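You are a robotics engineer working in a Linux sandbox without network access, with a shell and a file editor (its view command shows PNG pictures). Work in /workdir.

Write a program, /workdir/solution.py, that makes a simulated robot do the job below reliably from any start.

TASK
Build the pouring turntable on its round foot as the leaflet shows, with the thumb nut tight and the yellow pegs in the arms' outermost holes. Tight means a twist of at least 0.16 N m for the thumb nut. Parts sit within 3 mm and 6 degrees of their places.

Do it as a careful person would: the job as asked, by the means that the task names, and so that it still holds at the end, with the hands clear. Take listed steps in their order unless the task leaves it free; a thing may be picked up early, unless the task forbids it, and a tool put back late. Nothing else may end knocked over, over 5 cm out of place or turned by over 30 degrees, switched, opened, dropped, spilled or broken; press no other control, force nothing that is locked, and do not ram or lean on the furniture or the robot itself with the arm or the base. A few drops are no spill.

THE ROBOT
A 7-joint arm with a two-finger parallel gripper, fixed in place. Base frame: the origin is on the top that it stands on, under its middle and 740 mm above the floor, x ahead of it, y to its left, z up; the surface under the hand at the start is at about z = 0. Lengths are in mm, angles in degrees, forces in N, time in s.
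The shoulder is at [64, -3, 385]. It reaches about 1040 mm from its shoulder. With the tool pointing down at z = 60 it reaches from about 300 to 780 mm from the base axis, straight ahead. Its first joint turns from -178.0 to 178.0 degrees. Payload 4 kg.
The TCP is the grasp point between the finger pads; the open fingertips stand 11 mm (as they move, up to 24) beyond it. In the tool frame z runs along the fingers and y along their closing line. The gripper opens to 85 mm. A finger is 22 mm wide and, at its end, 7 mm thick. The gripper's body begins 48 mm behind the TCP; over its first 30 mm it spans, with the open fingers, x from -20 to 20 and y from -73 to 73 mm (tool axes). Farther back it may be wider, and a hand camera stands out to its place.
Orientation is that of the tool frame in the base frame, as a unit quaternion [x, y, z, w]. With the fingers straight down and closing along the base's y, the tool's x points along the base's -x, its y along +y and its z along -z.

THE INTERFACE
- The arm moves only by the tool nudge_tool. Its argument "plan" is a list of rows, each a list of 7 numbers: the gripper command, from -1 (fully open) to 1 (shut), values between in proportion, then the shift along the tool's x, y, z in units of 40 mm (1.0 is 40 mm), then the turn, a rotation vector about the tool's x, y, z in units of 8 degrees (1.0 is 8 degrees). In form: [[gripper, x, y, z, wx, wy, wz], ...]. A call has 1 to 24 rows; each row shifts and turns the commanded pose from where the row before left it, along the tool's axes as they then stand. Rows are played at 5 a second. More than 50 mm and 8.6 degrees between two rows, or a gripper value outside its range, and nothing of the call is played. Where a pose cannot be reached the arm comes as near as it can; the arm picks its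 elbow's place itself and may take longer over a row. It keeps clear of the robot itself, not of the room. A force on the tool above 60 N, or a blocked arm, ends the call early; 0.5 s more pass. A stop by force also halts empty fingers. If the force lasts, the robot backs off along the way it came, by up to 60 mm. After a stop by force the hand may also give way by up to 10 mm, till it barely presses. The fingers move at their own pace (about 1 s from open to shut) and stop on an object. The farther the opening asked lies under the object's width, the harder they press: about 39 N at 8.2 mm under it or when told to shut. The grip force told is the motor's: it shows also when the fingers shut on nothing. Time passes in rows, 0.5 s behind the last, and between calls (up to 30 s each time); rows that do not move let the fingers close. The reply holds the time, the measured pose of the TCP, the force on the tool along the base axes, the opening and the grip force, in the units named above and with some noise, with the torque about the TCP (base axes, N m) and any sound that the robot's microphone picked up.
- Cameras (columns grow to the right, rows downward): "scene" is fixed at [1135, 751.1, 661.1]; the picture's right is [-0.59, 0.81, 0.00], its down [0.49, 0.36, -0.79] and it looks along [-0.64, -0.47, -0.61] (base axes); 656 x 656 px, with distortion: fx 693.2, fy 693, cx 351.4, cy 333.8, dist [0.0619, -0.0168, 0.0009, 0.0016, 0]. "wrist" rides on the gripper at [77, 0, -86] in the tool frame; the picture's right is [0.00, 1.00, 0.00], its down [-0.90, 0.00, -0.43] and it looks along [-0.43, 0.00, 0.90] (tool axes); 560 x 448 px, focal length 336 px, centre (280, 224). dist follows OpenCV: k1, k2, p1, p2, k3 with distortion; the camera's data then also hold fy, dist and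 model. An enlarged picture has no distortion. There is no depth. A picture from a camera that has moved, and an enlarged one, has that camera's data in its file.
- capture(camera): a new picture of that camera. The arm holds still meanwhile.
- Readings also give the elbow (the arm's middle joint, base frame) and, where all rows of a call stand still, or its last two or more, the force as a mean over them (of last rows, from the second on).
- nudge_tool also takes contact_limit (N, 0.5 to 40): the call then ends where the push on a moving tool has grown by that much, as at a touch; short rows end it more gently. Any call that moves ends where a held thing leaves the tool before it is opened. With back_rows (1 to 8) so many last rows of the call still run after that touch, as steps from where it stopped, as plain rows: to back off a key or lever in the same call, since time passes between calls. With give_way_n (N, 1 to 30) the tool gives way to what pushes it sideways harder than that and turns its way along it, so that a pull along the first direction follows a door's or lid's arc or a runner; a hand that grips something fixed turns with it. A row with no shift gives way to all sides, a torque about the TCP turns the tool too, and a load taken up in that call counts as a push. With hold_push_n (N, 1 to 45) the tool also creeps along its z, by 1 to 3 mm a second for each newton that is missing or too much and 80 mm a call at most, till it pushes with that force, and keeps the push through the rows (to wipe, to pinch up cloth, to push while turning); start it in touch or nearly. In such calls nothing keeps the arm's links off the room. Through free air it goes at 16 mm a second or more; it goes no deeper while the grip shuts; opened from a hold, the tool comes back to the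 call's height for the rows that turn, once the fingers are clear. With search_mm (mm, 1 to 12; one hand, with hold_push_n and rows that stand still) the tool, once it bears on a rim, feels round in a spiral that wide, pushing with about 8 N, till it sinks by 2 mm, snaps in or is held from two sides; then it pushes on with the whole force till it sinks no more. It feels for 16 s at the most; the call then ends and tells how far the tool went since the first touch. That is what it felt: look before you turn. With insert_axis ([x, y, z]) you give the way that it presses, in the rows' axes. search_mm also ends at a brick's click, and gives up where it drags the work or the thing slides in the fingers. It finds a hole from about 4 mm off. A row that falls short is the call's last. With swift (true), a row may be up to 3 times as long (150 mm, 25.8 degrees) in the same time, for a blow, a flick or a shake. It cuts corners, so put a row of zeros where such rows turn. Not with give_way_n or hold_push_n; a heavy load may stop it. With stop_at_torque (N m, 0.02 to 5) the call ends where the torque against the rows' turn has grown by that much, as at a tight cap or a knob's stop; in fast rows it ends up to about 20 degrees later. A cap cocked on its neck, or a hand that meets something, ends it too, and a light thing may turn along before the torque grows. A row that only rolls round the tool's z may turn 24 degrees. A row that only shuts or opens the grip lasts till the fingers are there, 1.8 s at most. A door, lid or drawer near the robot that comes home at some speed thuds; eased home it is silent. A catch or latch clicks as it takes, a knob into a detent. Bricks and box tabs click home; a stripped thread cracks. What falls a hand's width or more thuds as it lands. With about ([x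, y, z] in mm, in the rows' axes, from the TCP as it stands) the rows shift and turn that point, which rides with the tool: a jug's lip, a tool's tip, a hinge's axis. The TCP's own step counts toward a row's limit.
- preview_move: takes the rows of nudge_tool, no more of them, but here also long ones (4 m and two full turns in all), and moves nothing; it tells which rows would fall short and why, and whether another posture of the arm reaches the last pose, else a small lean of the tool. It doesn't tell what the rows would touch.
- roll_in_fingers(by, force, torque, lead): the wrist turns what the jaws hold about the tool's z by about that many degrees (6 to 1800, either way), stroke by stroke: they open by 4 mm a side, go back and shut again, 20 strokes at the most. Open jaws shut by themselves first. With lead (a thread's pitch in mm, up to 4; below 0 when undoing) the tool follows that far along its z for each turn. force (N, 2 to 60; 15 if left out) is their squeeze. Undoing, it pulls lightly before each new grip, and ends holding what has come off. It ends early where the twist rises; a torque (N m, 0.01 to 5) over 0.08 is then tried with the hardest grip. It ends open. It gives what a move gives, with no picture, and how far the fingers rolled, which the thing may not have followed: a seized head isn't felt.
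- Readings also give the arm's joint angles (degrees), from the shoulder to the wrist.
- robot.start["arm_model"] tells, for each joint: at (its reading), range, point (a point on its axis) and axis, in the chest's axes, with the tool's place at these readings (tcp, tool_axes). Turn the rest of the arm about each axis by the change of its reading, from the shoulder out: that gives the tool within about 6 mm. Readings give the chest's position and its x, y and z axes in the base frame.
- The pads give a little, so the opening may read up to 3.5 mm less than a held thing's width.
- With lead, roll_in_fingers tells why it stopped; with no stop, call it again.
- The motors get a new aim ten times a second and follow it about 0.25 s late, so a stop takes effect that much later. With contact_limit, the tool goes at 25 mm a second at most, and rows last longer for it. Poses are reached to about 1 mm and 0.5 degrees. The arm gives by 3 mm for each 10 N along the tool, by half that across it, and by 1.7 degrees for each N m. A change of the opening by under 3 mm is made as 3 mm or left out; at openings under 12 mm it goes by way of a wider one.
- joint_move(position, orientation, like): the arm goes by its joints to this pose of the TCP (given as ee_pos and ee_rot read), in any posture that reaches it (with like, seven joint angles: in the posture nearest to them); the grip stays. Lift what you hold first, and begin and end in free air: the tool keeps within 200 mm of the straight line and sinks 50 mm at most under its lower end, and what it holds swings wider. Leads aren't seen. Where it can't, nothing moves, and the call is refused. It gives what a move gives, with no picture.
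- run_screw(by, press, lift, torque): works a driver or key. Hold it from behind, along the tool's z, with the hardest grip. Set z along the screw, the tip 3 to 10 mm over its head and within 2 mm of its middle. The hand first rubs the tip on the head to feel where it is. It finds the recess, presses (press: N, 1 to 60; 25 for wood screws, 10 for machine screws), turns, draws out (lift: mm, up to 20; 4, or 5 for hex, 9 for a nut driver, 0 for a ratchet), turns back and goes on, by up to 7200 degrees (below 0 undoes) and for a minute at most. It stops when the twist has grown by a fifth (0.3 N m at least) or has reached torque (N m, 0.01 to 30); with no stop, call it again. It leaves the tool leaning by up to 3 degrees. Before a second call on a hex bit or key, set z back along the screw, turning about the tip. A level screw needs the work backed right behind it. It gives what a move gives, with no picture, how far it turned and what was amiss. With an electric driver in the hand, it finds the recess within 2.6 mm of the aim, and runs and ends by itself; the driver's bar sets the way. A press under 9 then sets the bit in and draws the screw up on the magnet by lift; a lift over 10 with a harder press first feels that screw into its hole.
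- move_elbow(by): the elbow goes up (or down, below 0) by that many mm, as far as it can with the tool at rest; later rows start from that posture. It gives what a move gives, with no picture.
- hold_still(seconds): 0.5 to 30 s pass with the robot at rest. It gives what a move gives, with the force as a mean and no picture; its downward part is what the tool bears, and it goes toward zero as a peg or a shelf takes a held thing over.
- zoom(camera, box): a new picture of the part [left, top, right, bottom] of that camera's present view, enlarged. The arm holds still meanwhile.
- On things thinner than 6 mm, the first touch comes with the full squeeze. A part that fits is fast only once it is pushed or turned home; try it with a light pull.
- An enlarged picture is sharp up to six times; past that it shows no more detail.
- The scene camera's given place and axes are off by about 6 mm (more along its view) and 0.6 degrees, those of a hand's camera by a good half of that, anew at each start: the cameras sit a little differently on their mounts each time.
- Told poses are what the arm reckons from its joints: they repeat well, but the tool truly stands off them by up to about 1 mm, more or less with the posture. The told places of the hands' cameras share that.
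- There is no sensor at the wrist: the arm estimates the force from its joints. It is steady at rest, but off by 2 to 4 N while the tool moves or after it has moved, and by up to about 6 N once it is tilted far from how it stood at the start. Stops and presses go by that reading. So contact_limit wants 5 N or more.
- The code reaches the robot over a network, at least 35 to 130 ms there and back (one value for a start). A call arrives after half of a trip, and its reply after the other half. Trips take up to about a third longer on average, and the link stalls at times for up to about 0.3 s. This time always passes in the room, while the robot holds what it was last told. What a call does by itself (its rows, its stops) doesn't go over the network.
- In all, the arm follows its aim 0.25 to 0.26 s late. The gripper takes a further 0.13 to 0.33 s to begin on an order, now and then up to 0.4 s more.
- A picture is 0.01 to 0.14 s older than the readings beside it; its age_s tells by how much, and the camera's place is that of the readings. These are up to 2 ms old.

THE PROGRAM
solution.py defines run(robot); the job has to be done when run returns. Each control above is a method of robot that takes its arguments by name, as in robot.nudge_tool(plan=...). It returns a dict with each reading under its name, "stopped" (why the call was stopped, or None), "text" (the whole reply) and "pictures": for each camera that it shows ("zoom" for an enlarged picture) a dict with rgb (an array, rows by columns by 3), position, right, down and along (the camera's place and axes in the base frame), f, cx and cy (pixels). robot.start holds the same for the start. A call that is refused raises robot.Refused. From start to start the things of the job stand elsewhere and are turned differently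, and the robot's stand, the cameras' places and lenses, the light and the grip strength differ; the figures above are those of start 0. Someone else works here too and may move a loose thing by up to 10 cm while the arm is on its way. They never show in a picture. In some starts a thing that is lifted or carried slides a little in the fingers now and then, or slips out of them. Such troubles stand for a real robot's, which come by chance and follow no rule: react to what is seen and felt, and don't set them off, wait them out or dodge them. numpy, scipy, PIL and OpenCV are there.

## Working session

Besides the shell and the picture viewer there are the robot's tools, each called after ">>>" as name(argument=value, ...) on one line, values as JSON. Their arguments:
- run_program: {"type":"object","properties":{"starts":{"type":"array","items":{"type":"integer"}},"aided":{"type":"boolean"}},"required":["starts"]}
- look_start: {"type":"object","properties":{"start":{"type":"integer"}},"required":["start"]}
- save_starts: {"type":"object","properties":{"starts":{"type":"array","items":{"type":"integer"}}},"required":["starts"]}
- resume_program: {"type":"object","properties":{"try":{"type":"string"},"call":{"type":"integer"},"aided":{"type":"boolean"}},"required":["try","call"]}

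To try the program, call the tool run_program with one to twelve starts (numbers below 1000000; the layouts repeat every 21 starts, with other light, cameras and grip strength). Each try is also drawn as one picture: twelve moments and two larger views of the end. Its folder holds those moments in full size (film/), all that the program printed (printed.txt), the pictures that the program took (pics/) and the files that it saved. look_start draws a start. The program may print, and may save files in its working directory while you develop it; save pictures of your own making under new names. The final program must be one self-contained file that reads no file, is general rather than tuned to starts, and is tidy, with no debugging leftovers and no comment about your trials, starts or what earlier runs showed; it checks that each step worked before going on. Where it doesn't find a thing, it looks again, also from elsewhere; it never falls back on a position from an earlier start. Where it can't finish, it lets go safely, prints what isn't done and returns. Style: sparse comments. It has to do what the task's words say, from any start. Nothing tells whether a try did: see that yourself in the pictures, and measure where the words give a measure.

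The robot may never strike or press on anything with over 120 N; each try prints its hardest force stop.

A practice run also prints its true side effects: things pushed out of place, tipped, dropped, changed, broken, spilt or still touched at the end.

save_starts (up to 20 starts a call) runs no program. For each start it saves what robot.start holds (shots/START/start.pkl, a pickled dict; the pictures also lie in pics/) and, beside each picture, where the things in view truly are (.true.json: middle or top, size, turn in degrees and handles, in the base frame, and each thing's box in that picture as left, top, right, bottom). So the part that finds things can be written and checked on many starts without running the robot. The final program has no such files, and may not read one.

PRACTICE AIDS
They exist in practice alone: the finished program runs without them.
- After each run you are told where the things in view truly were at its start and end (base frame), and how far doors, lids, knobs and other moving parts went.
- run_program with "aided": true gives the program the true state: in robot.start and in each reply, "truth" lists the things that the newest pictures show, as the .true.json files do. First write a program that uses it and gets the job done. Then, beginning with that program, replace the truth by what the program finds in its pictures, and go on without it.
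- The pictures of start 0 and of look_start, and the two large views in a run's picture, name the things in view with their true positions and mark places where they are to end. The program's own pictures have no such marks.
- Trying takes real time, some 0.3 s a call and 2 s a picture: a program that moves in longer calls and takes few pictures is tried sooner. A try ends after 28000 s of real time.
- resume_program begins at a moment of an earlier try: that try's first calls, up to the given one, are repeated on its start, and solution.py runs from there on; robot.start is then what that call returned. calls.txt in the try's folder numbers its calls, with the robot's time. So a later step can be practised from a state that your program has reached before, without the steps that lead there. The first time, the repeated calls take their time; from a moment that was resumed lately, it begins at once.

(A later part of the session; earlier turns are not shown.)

```bash
cd /workdir; cat dev/b_hand.py; cat dev/c_job.py; cat dev/z_debug.py
```

```text
# ---------------------------------------------------------------- the hand

class Trouble(Exception):
    """A step that could not be done."""


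class Hand:
    """Moves the tool to poses in the base frame and takes its pictures."""

    def __init__(self, robot):
        self.robot = robot
        self.command = -1.0
        self.mount_error = np.eye(4)
        self.offsets = []
        self.read(robot.start)
        self.aim = self.pose
        self.lens = robot.start["pictures"]["wrist"]
        model = robot.start["arm_model"]
        shoulder, elbow, wrist = (np.array(model["point"][i]) for i in (1, 3, 5))
        chest = np.array(robot.start["chest position"])
        self.shoulder = np.r_[model["point"][0][:2], shoulder[2]] + chest
        self.span = norm(elbow - shoulder) + norm(wrist - elbow) - 16
        self.length = norm(model["tcp"] - wrist)

    def read(self, reply):
        self.reply = reply
        self.pose = pose(reply["ee_pos"], Rotation.from_quat(reply["ee_rot"]).as_matrix())
        self.opening = reply["gripper_width"]
        self.force = np.array(reply["ft_force"])
        return reply["stopped"]

    def outward(self, point):
        return bearing(point[:3] - self.shoulder)

    def reaches(self, T):
        return norm(apply(T, [0, 0, -self.length]) - self.shoulder) < self.span

    def within_reach(self, tip, yaw, beyond=0.0):
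        """The pose, leaning no more than it must, whose point `beyond` the TCP is at `tip`."""
        for lean in np.arange(0, 50, 0.5):
            T = pose(tip, pointing(yaw, lean, self.outward(tip))) @ pose([0, 0, -beyond])
            if self.reaches(T):
                break
        return T

    def path(self, goal, step):
        """Poses from the aim to the goal; the wrist turns the way that keeps it from its stop."""
        start = self.aim
        yaws = [nearest(yaw_of(T), 60, 360) for T in (start, goal)]
        leans = [rot([0, 0, -yaw]) @ T[:3, :3] for yaw, T in zip(yaws, (start, goal))]
        swing, way = rotvec(leans[1] @ leans[0].T), goal[:3, 3] - start[:3, 3]
        count = int(max(norm(way) / step, (abs(yaws[1] - yaws[0]) + norm(swing)) / 8)) + 1
        return [pose(start[:3, 3] + t * way,
                     rot([0, 0, yaws[0] + t * (yaws[1] - yaws[0])]) @ rot(t * swing) @ leans[0])
                for t in np.linspace(0, 1, count + 1)[1:]]

    def play(self, poses, **options):
        """Runs through the poses; tells why it stopped, if it did."""
        for first in range(0, len(poses), 24):
            chain = [self.aim] + poses[first:first + 24]
            steps = [inv(a) @ b for a, b in zip(chain, chain[1:])]
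            plan = [[self.command, *map(float, s[:3, 3] / 40), *map(float, rotvec(s[:3, :3]) / 8)]
                    for s in steps]
            stopped = self.read(self.robot.nudge_tool(plan=plan, **options))
            if stopped or norm(self.pose[:3, 3] - chain[-1][:3, 3]) > 8 or "hold_push_n" in options:
                self.aim = self.pose
                return stopped
            self.aim = chain[-1]
        return None

    def move(self, *goals, step=40.0, settle=0, **options):
        start, poses = self.aim, []
        for goal in goals:
            poses += self.path(goal, step)
            self.aim = goal
        self.aim = start
        return self.play(poses + poses[-1:] * settle, **options)

    def trim(self):
        """Takes up the difference between where the resting tool is and where it was sent."""
        error = self.pose[:3, 3] - self.aim[:3, 3]
        twist = rotvec(self.pose[:3, :3] @ self.aim[:3, :3].T)
        self.aim = pose(self.aim[:3, 3] + 0.7 * error, rot(0.5 * twist) @ self.aim[:3, :3])

    def set_opening(self, opening):
        self.command = float(np.clip(1 - opening / 42.5, -1, 1))

    def grip(self, opening):
        self.set_opening(opening)
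        self.play([self.aim])

    def look(self, point=None, radius=0.0):
        """A picture, enlarged to `radius` round a point if one is given."""
        if point is None:
            picture = self.robot.capture(camera="wrist")["pictures"]["wrist"]
        else:
            size = np.array(self.lens["rgb"].shape[1::-1])
            v = apply(inv(self.pose @ MOUNT @ self.mount_error), point)
            depth = max(v[2], 20)
            middle = [self.lens["cx"], self.lens["cy"]] + self.lens["f"] * v[:2] / depth
            half = size / 2 * np.clip(self.lens["f"] * radius / depth / (size[1] / 2), 1 / 6, 0.9)
            middle = np.clip(middle, half, size - half)
            corners = [int(round(c)) for c in np.r_[middle - half, middle + half]]
            picture = self.robot.zoom(camera="wrist", box=corners)["pictures"]["zoom"]
        told = told_camera(picture)
        self.offsets.append(self.pose[:3, 3] - (told @ inv(MOUNT))[:3, 3])
        told = shifted(told, np.median(self.offsets, axis=0))
        view = View(picture, told @ self.mount_error, self.opening)
        view.told, view.tool = told, told @ inv(MOUNT)
        return view


# ---------------------------------------------------------------- the job

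BOARD = 9.0                 # top of the parts boards
SEATS = {SPACER: 40.0, BEARING: 51.0, HUB: 88.0, GUARD: 74.5, SHORT: 86.5, LONG: 86.5, WASHER: 91.0}
STAND = (120.0, 216.0)      # corner of the robot's plate, which overhangs the table
CRUISE = 175.0
ARM_HOLD = 32.0             # the arms are held this far from their middles
FIXED = (0, 0, 0)


class Builder:
    def __init__(self, robot):
        self.robot = robot
        self.hand = Hand(robot)
        self.views = []
        self.axis = None
        self.held = None
        self.placed = {}

    def travel(self, goal, settle=3):
        hand = self.hand
        if gap(hand.aim, goal) < 60:
            top = max(hand.aim[2, 3], goal[2, 3])
        else:
            top = max(hand.aim[2, 3], goal[2, 3], CRUISE)
        ways = [raised(T, top - T[2, 3]) for T in (hand.aim, goal)]
        ways = [T for T, end in zip(ways, (hand.aim, goal)) if T[2, 3] - end[2, 3] > 1]
        stopped = hand.move(*ways, goal, settle=settle)
        if settle and not stopped:
            hand.trim()
        return stopped

    def survey(self):
        self.views = []
        self.hand.set_opening(85)
        for x, y in ((560, 320), (230, 340)):
            self.travel(pose([x, y, 325], pointing(90)))
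            self.views.append(self.hand.look())

    def candidates(self, shape, top):
        found = []
        for view in self.views:
            middle = view.tool[:3, 3] - 30 * view.tool[:3, 0]
            found += view.scan(shape, pose([middle[0], middle[1], top]), 360, count=5 if shape is PEG else 2)
        return sorted(found, key=lambda m: -m.score)

    def see_spindle(self, reach=10):
        view = self.hand.look(self.axis[:3, 3] - [0, 0, 5], SPINDLE.radius + reach / 2)
        start = view.scan(SPINDLE, self.axis, reach)[0]
        return view, view.fit(SPINDLE, start.pose, (5, 5, 0), FIXED, reach=0.8)

    def calibrate(self):
        hand = self.hand
        self.axis = self.candidates(FOOT, FOOT.height)[0].pose
        sights = []
        for yaw, height in ((90, 140), (170, 35), (80, 35), (-10, 35)):
            self.travel(pose(self.axis[:3, 3] + [0, 0, height], pointing(yaw)))
            view, match = self.see_spindle(14)
            self.axis = match.pose
            sights.append((view.told, apply(inv(view.camera), match.pose[:3, 3])))

        def misses(x):
            out = []
            for told, seen in sights:
                v = apply(inv(told @ pose(x[:3], rot(x[3:6]))), x[6:])
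                out += list((v - seen * v[2] / seen[2])[:2] / 0.12)
            return np.r_[out, x[:3] / 3, x[3:6] / 0.3, (x[8] - FOOT.height) / 0.4]

        result = least_squares(misses, np.r_[np.zeros(6), self.axis[:3, 3]])
        print("calibration", result.x.round(2), (result.fun[:8] * 0.12).round(2))
        hand.mount_error = pose(result.x[:3], rot(result.x[3:6]))
        self.axis = pose(result.x[6:])
        for view in self.views:
            view.camera = view.told @ hand.mount_error

    def grasp_pose(self, shape, part, yaw=None):
        hand = self.hand
        tip = part[:3, 3] - [0, 0, shape.grip]
        if yaw is None:
            yaw = hand.outward(tip)
        if shape is HUB:
            yaw = nearest(yaw_of(part), yaw, 90)
        if shape in (SHORT, LONG):
            yaw = nearest(yaw_of(part), yaw + 70, 180)
            tip = tip - ARM_HOLD * heading(yaw)
        T = hand.within_reach(tip, yaw, fingertip(shape.width))
        dip = 11 * abs(T[2, 0]) + (shape.width / 2 + 9) * abs(T[2, 1])
        return raised(T, max(dip - 1, 0))

    def close_look(self, shape, guess):
        hand = self.hand
        T = self.grasp_pose(shape, guess)
        self.travel(raised(T, max(95 - T[2, 3], 45)))
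        if shape in (SHORT, LONG):
            view = hand.look()
        else:
            view = hand.look(guess[:3, 3] - [0, 0, shape.height / 3], shape.radius + 10)
        start = view.scan(shape, guess, 14, turn=10 if shape in (SHORT, LONG) else 45)[0]
        match = view.fit(shape, start.pose, (5, 5, 5), (0, 0, 5 if shape.symmetry else 0))
        return view, match

    def pull_in(self, shape, part):
        hand = self.hand
        across = nearest(yaw_of(part) + 90, hand.outward(part[:3, 3]), 180)
        out = heading(across)
        need = 0
        while tilt_of(self.grasp_pose(shape, shifted(part, -need * out)) @ np.diag([1, -1, -1, 1])) > 5 and need < 95:
            need += 5

        def hook(distance, height):
            corner = part[:3, 3] + out * distance + [0, 0, height]
            for lean in range(10, 50):
                T = pose(corner, pointing(across, lean, across)) @ pose([11, 0, -fingertip(60)])
                if hand.reaches(T):
                    break
            return T

        hand.set_opening(60)
        behind = hook(16 + 6 + 7, -9)
        self.travel(shifted(behind, -50 * behind[:3, 2] + [0, 0, 10]))
        hand.move(raised(behind, 14), behind, step=10, contact_limit=8)
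        end = shifted(behind, -(need + 7) * out)
        hand.move(end, step=10)
        hand.move(shifted(hand.aim, 8 * out), shifted(hand.aim, 8 * out + [0, 0, 50]))
        return shifted(part, -need * out)

    def pick(self, shape, guess):
        hand = self.hand
        if tilt_of(self.grasp_pose(shape, guess) @ np.diag([1, -1, -1, 1])) > 10 and shape in (SHORT, LONG):
            guess = self.pull_in(shape, guess)
        hand.set_opening(85 if shape in (SHORT, LONG) else shape.width + 30)
        view, match = self.close_look(shape, guess)
        part = match.pose
        level = min((0, BOARD, 12 if shape is PEG else 17), key=lambda z: abs(z + shape.height - part[2, 3]))
        part = view.fit(shape, raised(part, level + shape.height - part[2, 3]), (5, 5, 0.3), (0, 0, 5 if shape.symmetry else 0), reach=3).pose
        yaw = None
        if shape is WASHER:
            rails = view.scan(RAILS, raised(part, -3), 3)[0]
            yaw = nearest(yaw_of(rails.pose) + 90, 60, 180)
            print("rails", rails.score, yaw)
        T = self.grasp_pose(shape, part, yaw)
        hand.set_opening(shape.width + 10)
        hand.move(raised(T, min(shape.grip + 8, 35)), settle=2)
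        hand.trim()
        stopped = hand.move(T, step=8, settle=1, contact_limit=8)
        hand.grip(0)
        print("picked", shape.name, stopped, hand.opening, (hand.pose[:3, 3] - T[:3, 3]).round(2), hand.force)
        held = inv(hand.pose) @ part
        up = held[:3, 2] * [1, 0, 1]
        held[:3, :3] = rot(np.degrees(np.cross(held[:3, 2], up / norm(up)))) @ held[:3, :3]
        held[1, 3] = 0
        self.held = held
        lift = raised(hand.aim, 25)
        hand.move(lift, step=10)
        overlap = STAND[1] + 12 + (62 if shape is GUARD else shape.radius) - part[1, 3]
        if overlap > 0 and part[0, 3] < STAND[0] + 75:
            hand.move(shifted(lift, [0, overlap, 0]), step=20)

    def see_held(self, shape):
        hand = self.hand
        expected = hand.pose @ self.held
        view = hand.look(apply(expected, [0, 0, -shape.height / 2 if shape in (PEG, HUB) else 0]), min(shape.radius, 40) + 5)
        expected = view.tool @ self.held
        start = view.scan(shape, expected, 6, turn=4)[0]
        match = view.fit(shape, start.pose, (3, 1, 3), (1, 3, 3 if shape.symmetry else 0), prior=expected, axes=view.tool[:3, :3])
        held = inv(view.tool) @ match.pose
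        print("held", shape.name, "expected", self.held[:3, 3].round(2), "moved", (held - self.held)[:3, 3].round(2), rotvec(held[:3, :3] @ self.held[:3, :3].T).round(2))
        self.held = held

    def tool_for(self, shape, seat, yaw):
        """The tool's pose, turned to about `yaw`, that puts the held part at `seat`."""
        turn = yaw - yaw_of(seat @ inv(self.held))
        if shape.symmetry:
            turn = round(turn / shape.symmetry) * shape.symmetry
        return seat @ upright([0, 0, 0], turn) @ inv(self.held)

    def seat_of(self, shape, hole=None):
        """Looks where the held part has to go."""
        hand = self.hand
        if shape is PEG:
            view = hand.look(hole[:3, 3], 14)
            start = view.scan(HOLE, hole, 8)[0]
            return raised(view.fit(HOLE, start.pose, (5, 5, 0), FIXED, reach=0.8).pose, 33)
        view, match = self.see_spindle()
        self.axis = pose(match.pose[:3, 3])
        top = raised(self.axis, SEATS.get(shape, 105) - FOOT.height)
        if shape is HUB:
            return top @ upright([0, 0, 0], 45)
        if not shape.symmetry:
            return top
        guess = raised(self.axis, SEATS[HUB] - FOOT.height) @ upright([0, 0, 0], 45)
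        view = hand.look(guess[:3, 3], 24)
        start = view.scan(SHANK, guess, 1)[0]
        shank = view.fit(SHANK, start.pose, (0.3, 0.3, 0.3), (0, 0, 5), prior=pose(guess[:3, 3], start.pose[:3, :3]), reach=0.7).pose
        print("shank", (shank - guess)[:3, 3].round(2), yaw_of(shank))
        yaw = yaw_of(shank)
        if shape is SHORT:
            yaw = nearest(yaw, 135, 90)
        if shape is LONG:
            yaw = nearest(yaw, yaw_of(self.placed[SHORT]) + 90, 90)
        return upright([*shank[:2, 3], top[2, 3]], yaw)

    def put(self, shape, hole=None):
        hand = self.hand
        yaw = 135 if shape is SHORT else 45
        if shape is PEG:
            seat, entry = raised(hole, 33), 11
        else:
            seat = raised(self.axis, SEATS.get(shape, 105) - FOOT.height) @ upright([0, 0, 0], yaw)
            entry = self.axis[2, 3] - seat[2, 3] + shape.height
        T = raised(self.tool_for(shape, seat, yaw), entry + 12)
        aside = [0, 42, 0] if shape in (SHORT, LONG) else [-(80 if shape is GUARD else 22 if shape is PEG else shape.radius + 12), 0, 0]
        self.travel(shifted(T, T[:3, :3] @ aside * [1, 1, 0]))
        self.see_held(shape)
        seat = self.seat_of(shape, hole)
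        T = self.tool_for(shape, seat, yaw)
        hand.move(raised(T, entry + 8), settle=3)
        hand.trim()
        hand.move(raised(T, entry + 2), step=3, settle=2)
        print("entry error", (hand.pose - T)[:2, 3].round(2), rotvec(hand.pose[:3, :3] @ T[:3, :3].T).round(2), hand.force)
        hand.trim()
        short = max(self.axis[2, 3] - 42 - T[2, 3], 0)
        stopped = hand.move(raised(T, short - (0 if short else 1.5)), step=4, settle=1, contact_limit=8)
        print("down", shape.name, "left", (hand.pose - T)[:3, 3].round(2), "short", short, hand.force, stopped)
        if shape is NUT:
            for _ in range(3):
                reply = self.robot.roll_in_fingers(by=1800, force=15, torque=0.22, lead=1.25)
                hand.read(reply)
                print(reply["text"])
            hand.aim = hand.pose
        hand.grip(shape.width + 10)
        hand.move(raised(hand.aim, max(150 - hand.aim[2, 3], 30)), step=20, settle=2)
        self.held = None
        view = hand.look(seat[:3, 3], min(shape.radius, 60) + 10)
        start = view.scan(shape, seat, 4, turn=45)[0]
        match = view.fit(shape, start.pose, (0.3, 0.3, 5), (1, 1, 5 if shape.symmetry else 0), prior=seat)
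        print("placed", shape.name, (match.pose - seat)[:3, 3].round(2), rotvec(match.pose[:3, :3] @ seat[:3, :3].T).round(2), match.score)
        self.placed[shape] = match.pose

    def build(self):
        self.survey()
        self.calibrate()
        for shape in (SPACER, BEARING, HUB, GUARD, SHORT, LONG, WASHER, NUT):
            top = shape.height + (17 if shape is WASHER else BOARD)
            self.pick(shape, self.candidates(shape, top)[0].pose)
            self.put(shape)
        pegs = []
        for m in self.candidates(PEG, 56):
            if all(gap(m.pose, p) > 20 for p in pegs):
                pegs.append(m.pose)
        for peg, (arm, x) in zip(pegs, ((SHORT, 87), (SHORT, -87), (LONG, 112.3), (LONG, -112.3))):
            self.pick(PEG, peg)
            hole = self.placed[arm] @ pose([x, 0, 0])
            self.put(PEG, pose([*hole[:2, 3], SEATS[LONG]]))
        self.travel(raised(self.hand.aim, 80))


def run(robot):
    Builder(robot).build()


# ---- debug hooks
import pickle as _pk
from PIL import Image as _Im
np.set_printoptions(suppress=True, linewidth=220, precision=2)
_n = [0]
_fit, _scan, _look, _read = View.fit, View.scan, Hand.look, Hand.read
def _look2(self, *a, **k):
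    v = _look(self, *a, **k); _n[0] += 1; v.n = _n[0]; v.k = 0
    _pk.dump(dict(picture=v.picture, camera=v.camera, tool=v.tool, told=v.told, opening=self.opening, truth=self.reply.get('truth')), open(f'v{v.n:03d}.pkl', 'wb'))
    print(f'  [v{v.n} t={self.reply["t"]} off={self.offsets[-1]} noise={v.noise:.3f} light={v.light:.0f}]')
    return v
def _fit2(self, shape, T, *a, **k):
    m = _fit(self, shape, T, *a, **k)
    print(f'    fit v{self.n} {shape.name}: {m.pose[:3,3]} yaw {yaw_of(m.pose):.1f} tilt {tilt_of(m.pose):.1f} score {m.score:.2f} {np.array(m.shares)}')
    im = self.picture['rgb'].copy(); eye = apply(inv(m.pose), self.camera[:3, 3])
    for o in shape.outlines + shape.extras:
        for u in self.project(apply(m.pose, o(eye)[0])):
            if 0 <= u[0] < im.shape[1] - 1 and 0 <= u[1] < im.shape[0] - 1: cv2.circle(im, (int(round(u[0])), int(round(u[1]))), 1, (255, 0, 255), -1)
    cv2.putText(im, f'v{self.n} {shape.name} {m.score:.2f}', (5, 22), 0, .8, (0, 255, 0), 2)
    _Im.fromarray(im).save(f'o{self.n:03d}.jpg', quality=85)
    return m
def _scan2(self, shape, *a, **k):
    ms = _scan(self, shape, *a, **k)
    print(f'    scan v{self.n} {shape.name}:', ' '.join(f'{m.pose[:3,3].round(0)}@{yaw_of(m.pose):.0f}={m.score:.2f}' for m in ms))
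    return ms
def _read2(self, reply):
    r = _read(self, reply)
    extra = [l for l in reply['text'].split('\n') if not l.startswith(('t:', 'ee_', 'ft_', 'torque', 'gripper_', 'joint', 'elbow', 'chest', 'mean force'))]
    if extra or r: print('  !! t', reply['t'], reply['ee_pos'], reply['ft_force'], 'w', reply['gripper_width'], [e[:150] for e in extra], '' if extra else r)
    return r
View.fit, View.scan, Hand.look, Hand.read = _fit2, _scan2, _look2, _read2
```

```bash
cd /workdir; cat runs/005_start0/printed.txt | cut -c1-230 | head -230; ls runs/005_start0 | head -30; python3 -c "
import pickle
s=pickle.load(open('shots/0/start.pkl','rb'))
print(s.keys()); print(s['arm_model'])"
```

```text
  !! t 3.8 [560.7, 320.3, 324.8] [0.2, -1.1, -0.3] w 85.2 ['mean force: [0.34, -0.72, -0.01]'] 
  [v1 t=3.8 off=[1.09 0.34 0.12] noise=0.073 light=152]
  !! t 6.8 [230.1, 340.2, 325.4] [0.7, -2.4, 0.2] w 85.2 ['mean force: [0.34, -1.85, 0.39]'] 
  [v2 t=6.8 off=[0.74 0.37 0.24] noise=0.072 light=142]
    scan v1 foot: [442. 215. 104.]@0=0.72 [419. 219. 104.]@0=0.16
    scan v2 foot: [436. 216. 104.]@0=0.59 [445. 233. 104.]@0=0.14
  !! t 10.2 [440.9, 215.6, 243.8] [1.0, -1.7, 2.1] w 85.2 ['mean force: [1.13, -1.52, 1.48]'] 
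  [v3 t=10.2 off=[1.14 0.39 0.01] noise=0.046 light=89]
    scan v3 spindle: [439. 213. 104.]@0=0.97
    fit v3 spindle: [439.36 212.75 104.  ] yaw -0.0 tilt 0.0 score 0.98 [1.   1.   1.   0.91]
  !! t 14.3 [440.1, 212.6, 139.3] [1.1, -0.3, 1.4] w 85.2 ['mean force: [1.11, -0.37, 0.92]'] 
  [v4 t=14.3 off=[0.73 0.26 0.13] noise=0.045 light=134]
    scan v4 spindle: [437. 214. 104.]@-0=0.89
    fit v4 spindle: [436.49 214.1  104.  ] yaw -0.0 tilt 0.0 score 0.92 [0.72 1.   1.   0.97]
  !! t 18.0 [436.2, 214.9, 138.6] [-0.4, -1.8, 0.3] w 85.2 ['mean force: [-0.12, -1.56, 0.16]'] 
  [v5 t=18.0 off=[ 0.92  0.62 -0.06] noise=0.049 light=95]
    scan v5 spindle: [440. 212. 104.]@-0=0.94
    fit v5 spindle: [439.67 211.69 104.  ] yaw -0.0 tilt 0.0 score 0.95 [0.85 1.   1.   0.94]
  !! t 21.6 [439.4, 211.3, 139.2] [1.3, -0.2, 0.6] w 85.2 ['mean force: [1.27, -0.48, 0.58]'] 
  [v6 t=21.6 off=[0.8  0.26 0.07] noise=0.049 light=75]
    scan v6 spindle: [437. 209. 104.]@-0=0.94
    fit v6 spindle: [437.31 208.47 104.  ] yaw -0.0 tilt 0.0 score 1.00 [1. 1. 1. 1.]
calibration [ -2.83   0.53   1.43  -0.16   0.07   0.07 436.88 211.3  104.02] [ 0.01  0.01 -0.01 -0.03  0.02  0.   -0.03  0.01]
    scan v1 brass spacer: [274. 385.  21.]@0=0.79 [662. 333.  21.]@0=0.57
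    scan v2 brass spacer: [273. 385.  21.]@0=0.97 [187. 404.  21.]@0=0.45
  !! t 25.7 [272.9, 385.0, 94.2] [1.2, -0.7, 0.4] w 54.5 ['mean force: [0.84, -0.76, 0.39]'] 
  [v7 t=25.7 off=[ 0.84  0.65 -0.02] noise=0.042 light=147]
    scan v7 brass spacer: [273. 385.  21.]@0=0.92
    fit v7 brass spacer: [272.86 385.43  21.93] yaw -0.0 tilt 0.0 score 0.94 [1.   0.88]
    fit v7 brass spacer: [272.69 385.08  20.96] yaw 0.0 tilt 0.0 score 0.86 [1.   0.72]
  !! t 27.2 [272.5, 384.9, 52.9] [0.7, -1.0, 2.7] w 34.3 ['mean force: [0.75, -1.08, 1.84]'] 
  !! t 29.8 [272.9, 385.3, 35.3] [1.5, -0.3, 1.9] w 22.8 ['mean force: [1.41, -0.47, 1.82]'] 
picked brass spacer None 22.8 [0.21 0.22 0.14] [ 1.5 -0.3  1.9]
  !! t 34.3 [420.6, 194.4, 142.6] [0.1, -1.5, 1.6] w 22.8 ['mean force: [0.48, -1.25, 0.62]'] 
  [v8 t=34.3 off=[0.97 0.16 0.21] noise=0.054 light=106]
    scan v8 brass spacer: [420. 194. 128.]@-16=0.74
    fit v8 brass spacer: [420.57 194.69 129.01] yaw -16.2 tilt 0.8 score 0.94 [1.   0.87]
held brass spacer expected [-0.27  0.   14.34] moved [ 0.39 -0.05 -0.87] [-0.19  0.74  0.  ]
  [v9 t=34.3 off=[0.98 0.16 0.21] noise=0.052 light=68]
    scan v9 spindle: [437. 211. 104.]@0=0.88
    fit v9 spindle: [436.94 211.32 104.02] yaw 0.0 tilt 0.0 score 0.96 [0.95 1.   1.   0.88]
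  !! t 36.0 [436.5, 212.0, 137.5] [0.6, -1.1, 0.6] w 22.8 ['mean force: [0.7, -1.24, 0.72]'] 
  !! t 37.5 [436.9, 211.7, 131.5] [1.5, -0.8, 0.6] w 22.8 ['mean force: [0.82, -1.08, 0.5]'] 
entry error [-0.16  0.39] [0.15 0.01 0.03] [ 1.5 -0.8  0.6]
down brass spacer left [-0.06 -0.11  8.52] short 8.533558252185216 [ 2.7 -0.3  1. ] None
  !! t 43.0 [436.6, 210.6, 61.3] [-0.4, -2.1, 0.0] w 34.1 ['mean force: [0.75, -1.5, 0.36]'] 
  !! t 45.0 [436.6, 210.6, 149.4] [0.7, -2.4, 0.6] w 34.1 ['mean force: [0.79, -2.19, 0.78]'] 
  [v10 t=45.0 off=[0.86 0.15 0.26] noise=0.052 light=76]
    scan v10 brass spacer: [437. 211.  40.]@0=0.53
    fit v10 brass spacer: [436.96 211.3   39.88] yaw 0.0 tilt 0.1 score 0.65 [0.57 0.73]
placed brass spacer [ 0.01 -0.02 -0.13] [-0.05 -0.12  0.  ] 0.6498447204968945
    scan v1 thrust bearing: [263. 316.  20.]@0=0.96 [584. -69.  20.]@0=0.34
    scan v2 thrust bearing: [263. 316.  20.]@0=0.97 [187. 403.  20.]@0=0.67
  !! t 48.4 [261.8, 314.9, 94.6] [1.4, -0.8, 1.1] w 66.0 ['mean force: [1.18, -1.48, 0.82]'] 
  [v11 t=48.4 off=[0.74 0.42 0.13] noise=0.042 light=160]
    scan v11 thrust bearing: [262. 316.  20.]@0=0.96
    fit v11 thrust bearing: [262.13 315.95  19.79] yaw 0.0 tilt 0.0 score 0.97 [1.   0.94]
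    fit v11 thrust bearing: [262.14 315.97  19.86] yaw 0.0 tilt 0.0 score 0.97 [1.   0.94]
  !! t 49.9 [261.7, 316.0, 50.8] [0.7, -1.9, -0.1] w 46.1 ['mean force: [0.73, -1.77, -0.13]'] 
  !! t 52.7 [261.7, 316.1, 34.4] [1.7, -1.5, 0.6] w 35.3 ['mean force: [1.77, -1.39, 0.32]'] 
picked thrust bearing None 35.3 [-0.44  0.13  0.3 ] [ 1.7 -1.5  0.6]
  !! t 56.8 [415.7, 190.1, 141.7] [0.7, -2.7, 2.0] w 35.3 ['mean force: [0.75, -2.25, 1.4]'] 
  [v12 t=56.8 off=[ 0.98  0.51 -0.16] noise=0.053 light=122]
    scan v12 thrust bearing: [416. 190. 127.]@-12=0.75
    fit v12 thrust bearing: [415.86 190.1  127.55] yaw -11.9 tilt 0.5 score 0.94 [0.95 0.92]
held thrust bearing expected [ 0.12  0.   14.54] moved [ 0.18  0.01 -0.1 ] [-0.23  0.13 -0.  ]
  [v13 t=56.8 off=[ 0.98  0.52 -0.16] noise=0.052 light=71]
    scan v13 spindle: [437. 211. 104.]@0=0.78
    fit v13 spindle: [437.02 211.03 104.02] yaw -0.0 tilt 0.0 score 0.94 [0.82 1.   1.   0.94]
  !! t 58.4 [437.0, 210.7, 137.3] [0.4, -2.7, 0.0] w 35.3 ['mean force: [0.8, -2.19, -0.05]'] 
  !! t 59.8 [437.1, 210.9, 131.8] [0.6, -0.9, 0.4] w 35.3 ['mean force: [0.49, -0.84, 0.11]'] 
entry error [0.24 0.1 ] [ 0.06 -0.03 -0.08] [ 0.6 -0.9  0.4]
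down thrust bearing left [ 0.24  0.5  -0.06] short 0 [-0.1 -2.8  5.6] None
  !! t 65.5 [437.0, 211.2, 65.4] [0.0, -1.5, 1.4] w 46.3 ['mean force: [-0.19, -1.62, 1.77]'] 
  !! t 67.5 [436.7, 211.3, 150.0] [0.2, -0.9, 0.0] w 46.3 ['mean force: [0.08, -1.34, 0.74]'] 
  [v14 t=67.5 off=[0.74 0.38 0.25] noise=0.051 light=83]
    scan v14 thrust bearing: [437. 211.  51.]@0=0.63
    fit v14 thrust bearing: [437.16 211.34  51.32] yaw -0.0 tilt 1.7 score 0.54 [0.57 0.5 ]
placed thrust bearing [0.14 0.31 0.3 ] [-1.34  0.97  0.  ] 0.5357142857142857
    scan v1 hub: [250. 228.  46.]@9=0.75 [491. -40.  46.]@9=0.40
    scan v2 hub: [249. 227.  46.]@9=0.80 [128. 261.  46.]@0=0.47
  !! t 71.3 [248.5, 228.6, 95.1] [0.9, -1.4, 0.3] w 46.3 ['mean force: [0.64, -1.23, -0.1]'] 
  [v15 t=71.3 off=[0.8  0.44 0.02] noise=0.050 light=150]
    scan v15 hub: [249. 227.  46.]@11=0.77
    fit v15 hub: [248.21 227.    45.68] yaw 11.0 tilt 0.0 score 0.80 [0.69 0.88 0.66 0.97]
    fit v15 hub: [248.26 227.01  45.77] yaw 11.0 tilt 0.0 score 0.81 [0.71 0.88 0.66 0.97]
  !! t 73.4 [248.2, 226.9, 78.1] [0.9, -1.2, -0.2] w 28.3 ['mean force: [0.77, -1.83, 0.13]'] 
  !! t 76.6 [248.3, 227.0, 49.7] [0.6, -1.3, 1.1] w 18.0 ['mean force: [0.68, -1.32, 1.08]'] 
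picked hub None 18.0 [ 0.04 -0.01 -0.37] [ 0.6 -1.3  1.1]
  !! t 80.8 [410.4, 183.7, 157.1] [-0.5, -1.8, 1.1] w 18.0 ['mean force: [0.02, -1.86, 0.42]'] 
  [v16 t=80.8 off=[ 1.13  0.15 -0.03] noise=0.058 light=128]
    scan v16 hub: [410. 184. 153.]@45=0.31
    fit v16 hub: [410.12 183.87 153.  ] yaw 45.1 tilt 1.1 score 0.66 [1.   1.   0.23 0.4 ]
held hub expected [-0.04  0.    3.93] moved [-0.02  0.01  0.3 ] [-0.95  0.56 -0.35]
  [v17 t=80.8 off=[1.15 0.15 0.06] noise=0.050 light=103]
    scan v17 spindle: [437. 211. 104.]@0=0.78
    fit v17 spindle: [436.83 211.13 104.02] yaw 0.0 tilt 0.0 score 0.91 [0.93 0.9  0.9  0.91]
  !! t 82.5 [436.3, 211.0, 153.0] [-0.2, -0.9, 0.5] w 18.0 ['mean force: [0.32, -0.77, 0.3]'] 
  !! t 83.9 [437.2, 211.2, 147.5] [0.6, -1.5, 0.1] w 18.0 ['mean force: [0.99, -2.28, 0.54]'] 
entry error [0.25 0.04] [ 0.06 -0.06  0.01] [ 0.6 -1.5  0.1]
down hub left [ 0.45 -0.16 -0.14] short 0 [-0.3 -1.8  6.2] None
  !! t 89.2 [437.4, 211.0, 92.1] [1.7, -1.2, 1.7] w 28.1 ['mean force: [1.7, -1.17, 2.09]'] 
  !! t 90.8 [437.0, 210.5, 149.5] [-0.3, -1.5, -0.7] w 28.1 ['mean force: [-0.01, -1.49, -0.13]'] 
  [v18 t=90.8 off=[1.02 0.43 0.27] noise=0.052 light=86]
    scan v18 hub: [437. 211.  88.]@45=0.30
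    fit v18 hub: [437.29 211.21  88.32] yaw 44.8 tilt 1.1 score 0.60 [0.67 0.58 0.41 0.76]
placed hub [0.46 0.08 0.3 ] [ 1.02 -0.42 -0.2 ] 0.6047275641025641
    scan v1 drip guard: [537. -10.  23.]@11=0.24 [431. -24.  23.]@-34=0.24
    scan v2 drip guard: [122. 252.  23.]@0=0.85 [190. 399.  23.]@-22=0.28
  !! t 95.6 [121.3, 250.1, 94.6] [0.8, -2.2, 2.5] w 70.3 ['mean force: [0.94, -2.08, 1.63]'] 
  [v19 t=95.6 off=[0.73 0.09 0.12] noise=0.040 light=166]
    scan v19 drip guard: [121. 252.  23.]@0=0.34
    fit v19 drip guard: [120.84 252.32  23.9 ] yaw 1.1 tilt 0.0 score 0.81 [1.   0.62  nan]
    fit v19 drip guard: [120.77 252.09  23.38] yaw 1.1 tilt 0.0 score 0.79 [1.   0.59  nan]
  !! t 97.3 [121.2, 251.8, 53.7] [1.4, -2.5, 0.8] w 50.4 ['mean force: [1.48, -1.96, 0.07]'] 
  !! t 100.7 [120.8, 252.1, 36.4] [1.5, -2.5, 0.9] w 40.1 ['mean force: [1.42, -2.41, 1.03]'] 
picked drip guard None 40.1 [ 0.03  0.01 -0.13] [ 1.5 -2.5  0.9]
  !! t 106.2 [367.7, 170.5, 142.2] [0.5, -1.2, 0.0] w 40.1 ['mean force: [0.87, -1.39, -0.61]'] 
  [v20 t=106.2 off=[1.01 0.12 0.38] noise=0.054 light=159]
    scan v20 drip guard: [369. 171. 129.]@-49=0.19
    fit v20 drip guard: [367.51 170.6  128.48] yaw -45.0 tilt 0.7 score 0.75 [0.82 0.67  nan]
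held drip guard expected [ 0.02  0.   13.02] moved [-0.23  0.07  0.44] [-0.71 -0.48 -0.06]
  [v21 t=106.2 off=[1.1  0.04 0.37] noise=0.050 light=82]
    scan v21 spindle: [437. 211. 104.]@0=0.94
    fit v21 spindle: [436.98 211.22 104.02] yaw 0.0 tilt 0.0 score 0.89 [1.   0.55 1.   1.  ]
  [v22 t=106.2 off=[1.1  0.04 0.37] noise=0.049 light=86]
    scan v22 hub's top: [437. 211.  88.]@45=0.51
    fit v22 hub's top: [437.26 211.14  87.94] yaw 44.7 tilt 0.0 score 0.97 [0.95 1.  ]
shank [ 0.28 -0.09 -0.08] 44.72242349066647
  !! t 109.0 [437.5, 211.1, 139.2] [0.6, -1.4, 0.0] w 40.1 ['mean force: [0.28, -1.16, 0.09]'] 
  !! t 110.4 [437.9, 211.4, 133.4] [-0.4, -0.2, 1.1] w 40.1 ['mean force: [-0.41, -0.43, 0.91]'] 
entry error [0.47 0.28] [ 0.    0.13 -0.05] [-0.4 -0.2  1.1]
down drip guard left [-0.33 -0.12  0.52] short 0 [ 0.4 -2.6  5.1] None
  !! t 115.1 [437.2, 210.9, 88.5] [1.0, -2.2, 1.0] w 50.4 ['mean force: [1.06, -2.24, 1.17]'] 
  !! t 116.9 [436.7, 211.0, 150.8] [2.3, -2.1, -1.1] w 50.4 ['mean force: [2.08, -1.98, -0.37]'] 
  [v23 t=116.9 off=[1.16 0.05 0.16] noise=0.043 light=189]
    scan v23 drip guard: [436. 211.  75.]@45=0.22
    fit v23 drip guard: [437.21 211.36  75.84] yaw 44.9 tilt 1.3 score 0.59 [0.63 0.55  nan]
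placed drip guard [-0.05  0.22  1.32] [-1.18 -0.45  0.23] 0.5923076923076923
    scan v1 short arm: [775. 273.  21.]@-74=0.79 [782. 242.  21.]@-74=0.44
    scan v2 short arm: [240. -18.  21.]@-85=0.06 [335. -23.  21.]@74=0.05
  !! t 120.7 [594.4, 224.3, 174.7] [0.6, -2.6, -0.3] w 85.2 ['out of reach, approached as far as the arm can: row 7 (row 7: joint 7 at its end (1 is at the shoulder); short by 30.0 mm and 7.0 degrees)'] 
  [v24 t=120.7 off=[1.06 0.55 0.34] noise=0.064 light=128]
    scan v24 short arm: [770. 262.  21.]@-72=0.09
    fit v24 short arm: [770.05 262.54  21.64] yaw -73.6 tilt 0.0 score 0.37 [0.97 0.36  nan 0.    nan 0.14  nan]
    fit v24 short arm: [770.42 262.42  21.  ] yaw -73.6 tilt 0.0 score 0.37 [0.97 0.37  nan 0.    nan 0.14  nan]
  !! t 122.5 [595.9, 223.2, 174.0] [1.1, -0.6, 0.7] w 42.0 ['out of reach, approached as far as the arm can: row 1 (row 1: joint 7 at its end (1 is at the shoulder); short by 35.0 mm and 7.0 degrees)'] 
  !! t 123.2 [596.7, 222.3, 172.9] [0.7, -0.3, 1.0] w 42.0 ['out of reach, approached as far as the arm can: row 1 (row 1: joint 7 at its end (1 is at the shoulder); short by 7.0 mm and 2.0 degrees)'] 
  !! t 124.8 [596.6, 222.3, 172.7] [0.9, -0.1, 1.1] w 0.0 ['mean force: [0.79, -0.08, 1.05]'] 
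picked short arm None 0.0 [-180.15   -8.55  136.23] [ 0.9 -0.1  1.1]
  !! t 126.0 [597.4, 220.5, 189.0] [0.2, -2.2, 0.4] w 0.0 ['out of reach, approached as far as the arm can: row 3 (row 3: joint 7 at its end (1 is at the shoulder); short by 9.0 mm and 0.0 degrees)'] 
  !! t 126.7 [596.7, 219.5, 203.9] [1.2, -1.7, 1.8] w 0.0 ['out of reach, approached as far as the arm can: row 1 (row 1: joint 7 at its end (1 is at the shoulder); short by 18.0 mm and 0.0 degrees)'] 
  [v25 t=126.7 off=[ 0.65  0.69 -0.11] noise=0.050 light=164]
    scan v25 short arm: [653. 307.  45.]@-75=0.00
    fit v25 short arm: [651.79 310.71  45.6 ] yaw -74.8 tilt 3.7 score 0.16 [0.37 0.24  nan 0.    nan 0.03  nan]
held short arm expected [108.62   0.   160.02] moved [-3.6   0.5  -0.37] [-0.09 -1.99  0.15]
  [v26 t=126.7 off=[ 0.56  0.68 -0.2 ] noise=0.039 light=217]
    scan v26 spindle: [437. 211. 104.]@0=0.88
    fit v26 spindle: [437.04 211.22 104.02] yaw 0.0 tilt 0.0 score 0.89 [0.95 0.7  1.   0.91]
  [v27 t=126.7 off=[ 0.55  0.68 -0.2 ] noise=0.040 light=194]
    scan v27 hub's top: [437. 211.  88.]@45=0.59
    fit v27 hub's top: [436.9  211.23  88.05] yaw 44.7 tilt 0.0 score 0.73 [0.55 0.92]
shank [-0.13  0.01  0.03] 44.6655296143308
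  !! t 128.2 [587.9, 210.8, 207.6] [1.2, -3.1, 0.1] w 0.0 ['out of reach, approached as far as the arm can: row 1 (row 1: joint 7 at its end (1 is at the shoulder); short by 22.0 mm and 4.0 degrees)'] 
entry error [98.23 72.49] [ -1.34  -1.12 -21.93] [ 1.1 -1.  -0.2]
  !! t 134.9 [533.2, 166.9, 224.6] [1.4, -2.3, 0.0] w 0.0 ['out of reach, approached as far as the arm can: row 3 (row 3: joint 6, 7 at its end (1 is at the shoulder); short by 3.0 mm and 1.0 degrees)'] 
down short arm left [ 90.03  67.19 -16.96] short 0 [ 1.4 -2.3  0. ] None
  !! t 136.5 [533.2, 166.9, 224.5] [1.2, -2.3, 0.1] w 42.5 ['mean force: [1.34, -2.42, 0.02]'] 
  !! t 137.8 [532.5, 167.2, 254.9] [-0.1, -0.3, 0.6] w 42.5 ['mean force: [-0.08, -0.55, 0.77]'] 
  [v28 t=137.8 off=[0.81 0.27 0.11] noise=0.044 light=193]
    scan v28 short arm: [443. 211.  87.]@90=0.00
    fit v28 short arm: [437.01 211.22  73.67] yaw 91.0 tilt 1.0 score 0.16 [0.36 0.07 0.11 0.29 0.15  nan 0.  ]
placed short arm [  0.11  -0.01 -12.85] [ -0.85  -0.48 -43.69] 0.1630947174111008
    scan v1 long arm: [853. 293.  21.]@-74=0.80 [841. 324.  21.]@-74=0.34
    scan v2 long arm: [331. -18.  21.]@-27=0.04 [270. -27.  21.]@-11=0.04
  !! t 143.6 [853.5, 293.6, 84.1] [-1.7, -1.0, -0.2] w 60.5 ['mean force: [-1.44, -0.92, -0.77]'] 
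  !! t 152.4 [783.0, 261.8, 94.6] [-1.0, -2.3, -0.8] w 85.2 ['out of reach, approached as far as the arm can: row 7 (row 7: joint 7 at its end (1 is at the shoulder); short by 2.0 mm and 6.0 degrees)'] 
  [v29 t=152.4 off=[ 0.89  0.19 -0.53] noise=0.065 light=133]
    scan v29 long arm: [760. 268.  21.]@-74=0.83
    fit v29 long arm: [760.07 267.97  20.87] yaw -73.8 tilt 0.0 score 1.00 [1.   0.98 1.   1.   1.   1.  ]
    fit v29 long arm: [760.09 267.96  20.92] yaw -73.8 tilt 0.0 score 1.00 [1.   0.97 1.   1.   1.   1.  ]
  !! t 153.9 [782.7, 262.2, 93.9] [-1.5, -0.6, 0.2] w 42.5 ['out of reach, approached as far as the arm can: row 1 (row 1: joint 7 at its end (1 is at the shoulder); short by 5.0 mm and 6.0 degrees)'] 
  !! t 154.7 [782.7, 262.2, 94.0] [-1.1, -0.6, 0.1] w 42.5 ['out of reach, approached as far as the arm can: row 1 (row 1: joint 7 at its end (1 is at the shoulder); short by 6.0 mm and 6.0 degrees)'] 
  !! t 156.3 [782.7, 262.2, 94.0] [-1.3, -0.7, -0.1] w 0.0 ['mean force: [-1.22, -0.76, 0.01]'] 
picked long arm None 0.0 [15.81 25.68 58.19] [-1.3 -0.7 -0.1]
  !! t 158.2 [783.0, 259.9, 136.3] [-1.3, -0.2, -0.3] w 0.0 ['out of reach, approached as far as the arm can: row 1 (row 1: joint 7 at its end (1 is at the shoulder); short by 9.0 mm and 0.0 degrees)'] 
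  [v30 t=158.2 off=[ 1.18  0.06 -0.31] noise=0.058 light=155]
    scan v30 long arm: [776. 245.  64.]@-75=0.03
    fit v30 long arm: [775.49 250.7   63.98] yaw -74.2 tilt 1.6 score 0.00 [nan nan nan nan nan nan]
held long arm expected [-39.15   0.    62.31] moved [0.58 0.04 0.5 ] [ 0.    0.06 -0.06]
  [v31 t=158.2 off=[ 1.14  0.   -0.61] noise=0.037 light=176]
    scan v31 spindle: [431. 210. 104.]@0=0.05
    fit v31 spindle: [430.77 210.4  104.02] yaw 0.0 tilt 0.0 score 0.00 [nan nan nan nan]
  [v32 t=158.2 off=[ 1.08  0.04 -0.53] noise=0.040 light=180]
    scan v32 hub's top: [431. 209.  88.]@0=0.05
    fit v32 hub's top: [430.77 210.4   88.02] yaw 0.0 tilt 0.0 score 0.00 [nan nan]
shank [0. 0. 0.] 5.81353709964777e-16
  !! t 159.5 [777.6, 258.3, 138.5] [0.7, -1.1, 0.0] w 0.0 ['out of reach, approached as far as the arm can: row 1 (row 1: joint 7 at its end (1 is at the shoulder); short by 30.0 mm and 6.0 degrees)'] 
entry error [303.12  26.03] [  0.38  -2.25 -65.53] [-0.1 -1.7  1. ]
  !! t 165.6 [728.7, 246.9, 144.3] [-0.2, -1.9, 1.2] w 0.0 ['out of reach, approached as far as the arm can: row 1 (row 1: joint 7 at its end (1 is at the shoulder); short by 4.0 mm and 1.0 degrees)'] 
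down long arm left [303.32  25.93 -14.96] short 0 [-0.2 -1.9  1.2] None
  !! t 167.0 [728.7, 246.9, 144.2] [-0.2, -1.8, 1.1] w 41.5 ['mean force: [-0.14, -1.73, 1.19]'] 
  !! t 168.0 [728.1, 246.6, 167.5] [0.6, 0.1, -1.2] w 41.5 ['out of reach, approached as far as the arm can: row 2 (row 2: joint 7 at its end (1 is at the shoulder); short by 8.0 mm and 0.0 degrees)'] 
  [v33 t=168.0 off=[0.78 0.22 0.5 ] noise=0.059 light=172]
    scan v33 long arm: [435. 215.  87.]@135=0.00
    fit v33 long arm: [430.77 210.4   86.52] yaw 180.0 tilt 0.0 score 0.00 [nan nan nan nan nan nan]
placed long arm [0. 0. 0.] [0. 0. 0.] 0.0
    scan v1 steel washer: [262. 318.  20.]@0=0.59 [532. -14.  20.]@0=0.37
    scan v2 steel washer: [188. 404.  20.]@0=0.97 [263. 318.  20.]@0=0.65
  !! t 173.4 [187.6, 405.5, 85.3] [-1.4, -2.1, 1.2] w 59.5 ['mean force: [-0.72, -1.63, 0.43]'] 
  [v34 t=173.4 off=[0.76 0.45 0.48] noise=0.048 light=154]
    scan v34 steel washer: [188. 403.  20.]@0=0.92
    fit v34 steel washer: [187.71 403.11  20.03] yaw -0.0 tilt 0.0 score 0.93 [1.   0.86]
    fit v34 steel washer: [187.71 403.11  20.02] yaw -0.0 tilt 0.0 score 0.93 [1.   0.85]
    scan v34 rails: [188. 403.  17.]@81=0.52
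rails 0.5196046829223633 -8.873237609863793
  !! t 177.2 [188.4, 403.0, 51.5] [0.7, -1.6, 0.3] w 39.6 ['mean force: [0.74, -1.5, 0.23]'] 
  !! t 179.8 [187.7, 403.6, 41.0] [-0.6, -1.3, 2.2] w 28.3 ['mean force: [0.06, -1.56, 1.72]'] 
picked steel washer None 28.3 [-0.01  0.49  0.46] [-0.6 -1.3  2.2]
  !! t 184.6 [411.4, 192.0, 139.9] [0.0, -1.7, 1.1] w 28.3 ['mean force: [0.74, -1.49, 0.29]'] 
  [v35 t=184.6 off=[0.86 0.45 0.09] noise=0.046 light=143]
    scan v35 steel washer: [411. 192. 119.]@54=0.54
    fit v35 steel washer: [411.56 191.89 119.43] yaw 53.6 tilt 0.6 score 0.88 [0.86 0.9 ]
held steel washer expected [ 0.    0.   20.98] moved [-0.01 -0.05 -0.49] [0.59 0.37 0.  ]
  [v36 t=184.6 off=[0.87 0.44 0.09] noise=0.044 light=177]
    scan v36 spindle: [437. 211. 104.]@0=0.74
    fit v36 spindle: [436.98 210.93 104.02] yaw 0.0 tilt 0.0 score 0.91 [0.93 1.   1.   0.72]
  !! t 186.2 [437.1, 211.2, 135.7] [-0.3, -1.9, -0.1] w 28.3 ['mean force: [0.26, -1.25, 0.18]'] 
  !! t 187.8 [437.4, 211.3, 129.0] [0.8, -0.9, 0.5] w 28.3 ['mean force: [0.59, -0.79, 0.51]'] 
entry error [0.49 0.21] [-0.07 -0.06  0.03] [ 0.8 -0.9  0.5]
calls.txt
film
film.png
o003.jpg
o004.jpg
o005.jpg
o006.jpg
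o007.jpg
o008.jpg
o009.jpg
o010.jpg
o011.jpg
o012.jpg
o013.jpg
o014.jpg
o015.jpg
o016.jpg
o017.jpg
o018.jpg
o019.jpg
o020.jpg
o021.jpg
o022.jpg
o023.jpg
o024.jpg
o025.jpg
o026.jpg
o027.jpg
o028.jpg
o029.jpg
dict_keys(['stopped', 'text', 't', 'ee_pos', 'ee_rot', 'ft_force', 'torque', 'gripper_width', 'gripper_force', 'joint angles', 'elbow', 'chest position', 'chest axes', 'pictures', 'arm_model'])
{'at': [55.4, 20.01, -6.86, 97.18, 2.62, 62.92, 116.97], 'range': [[-175.0, 175.0], [-126.0, 126.0], [-175.0, 175.0], [2.0, 145.0], [-175.0, 175.0], [-117.0, 117.0], [-175.0, 175.0]], 'point': [[60.0, 0.0, -128.3], [64.4, -3.1, 0.0], [110.6, 52.6, 197.7], [145.8, 114.9, 395.6], [224.3, 283.4, 301.2], [267.0, 367.6, 253.0], [266.8, 367.8, 85.6]], 'axis': [[0.0, 0.0, 1.0], [-0.8232, 0.5678, 0.0], [-0.1943, -0.2817, -0.9396], [-0.881, 0.4713, 0.0409], [-0.4037, -0.794, 0.4545], [-0.8914, 0.4533, 0.0002], [-0.0002, -0.0008, 1.0]], 'slides': [False, False, False, False, False, False, False], 'tcp': [266.9, 367.9, -56.5], 'tool_axes': [[-1.0, -0.0002, -0.0002], [-0.0002, 1.0, 0.0008], [0.0002, 0.0008, -1.0]]}
```

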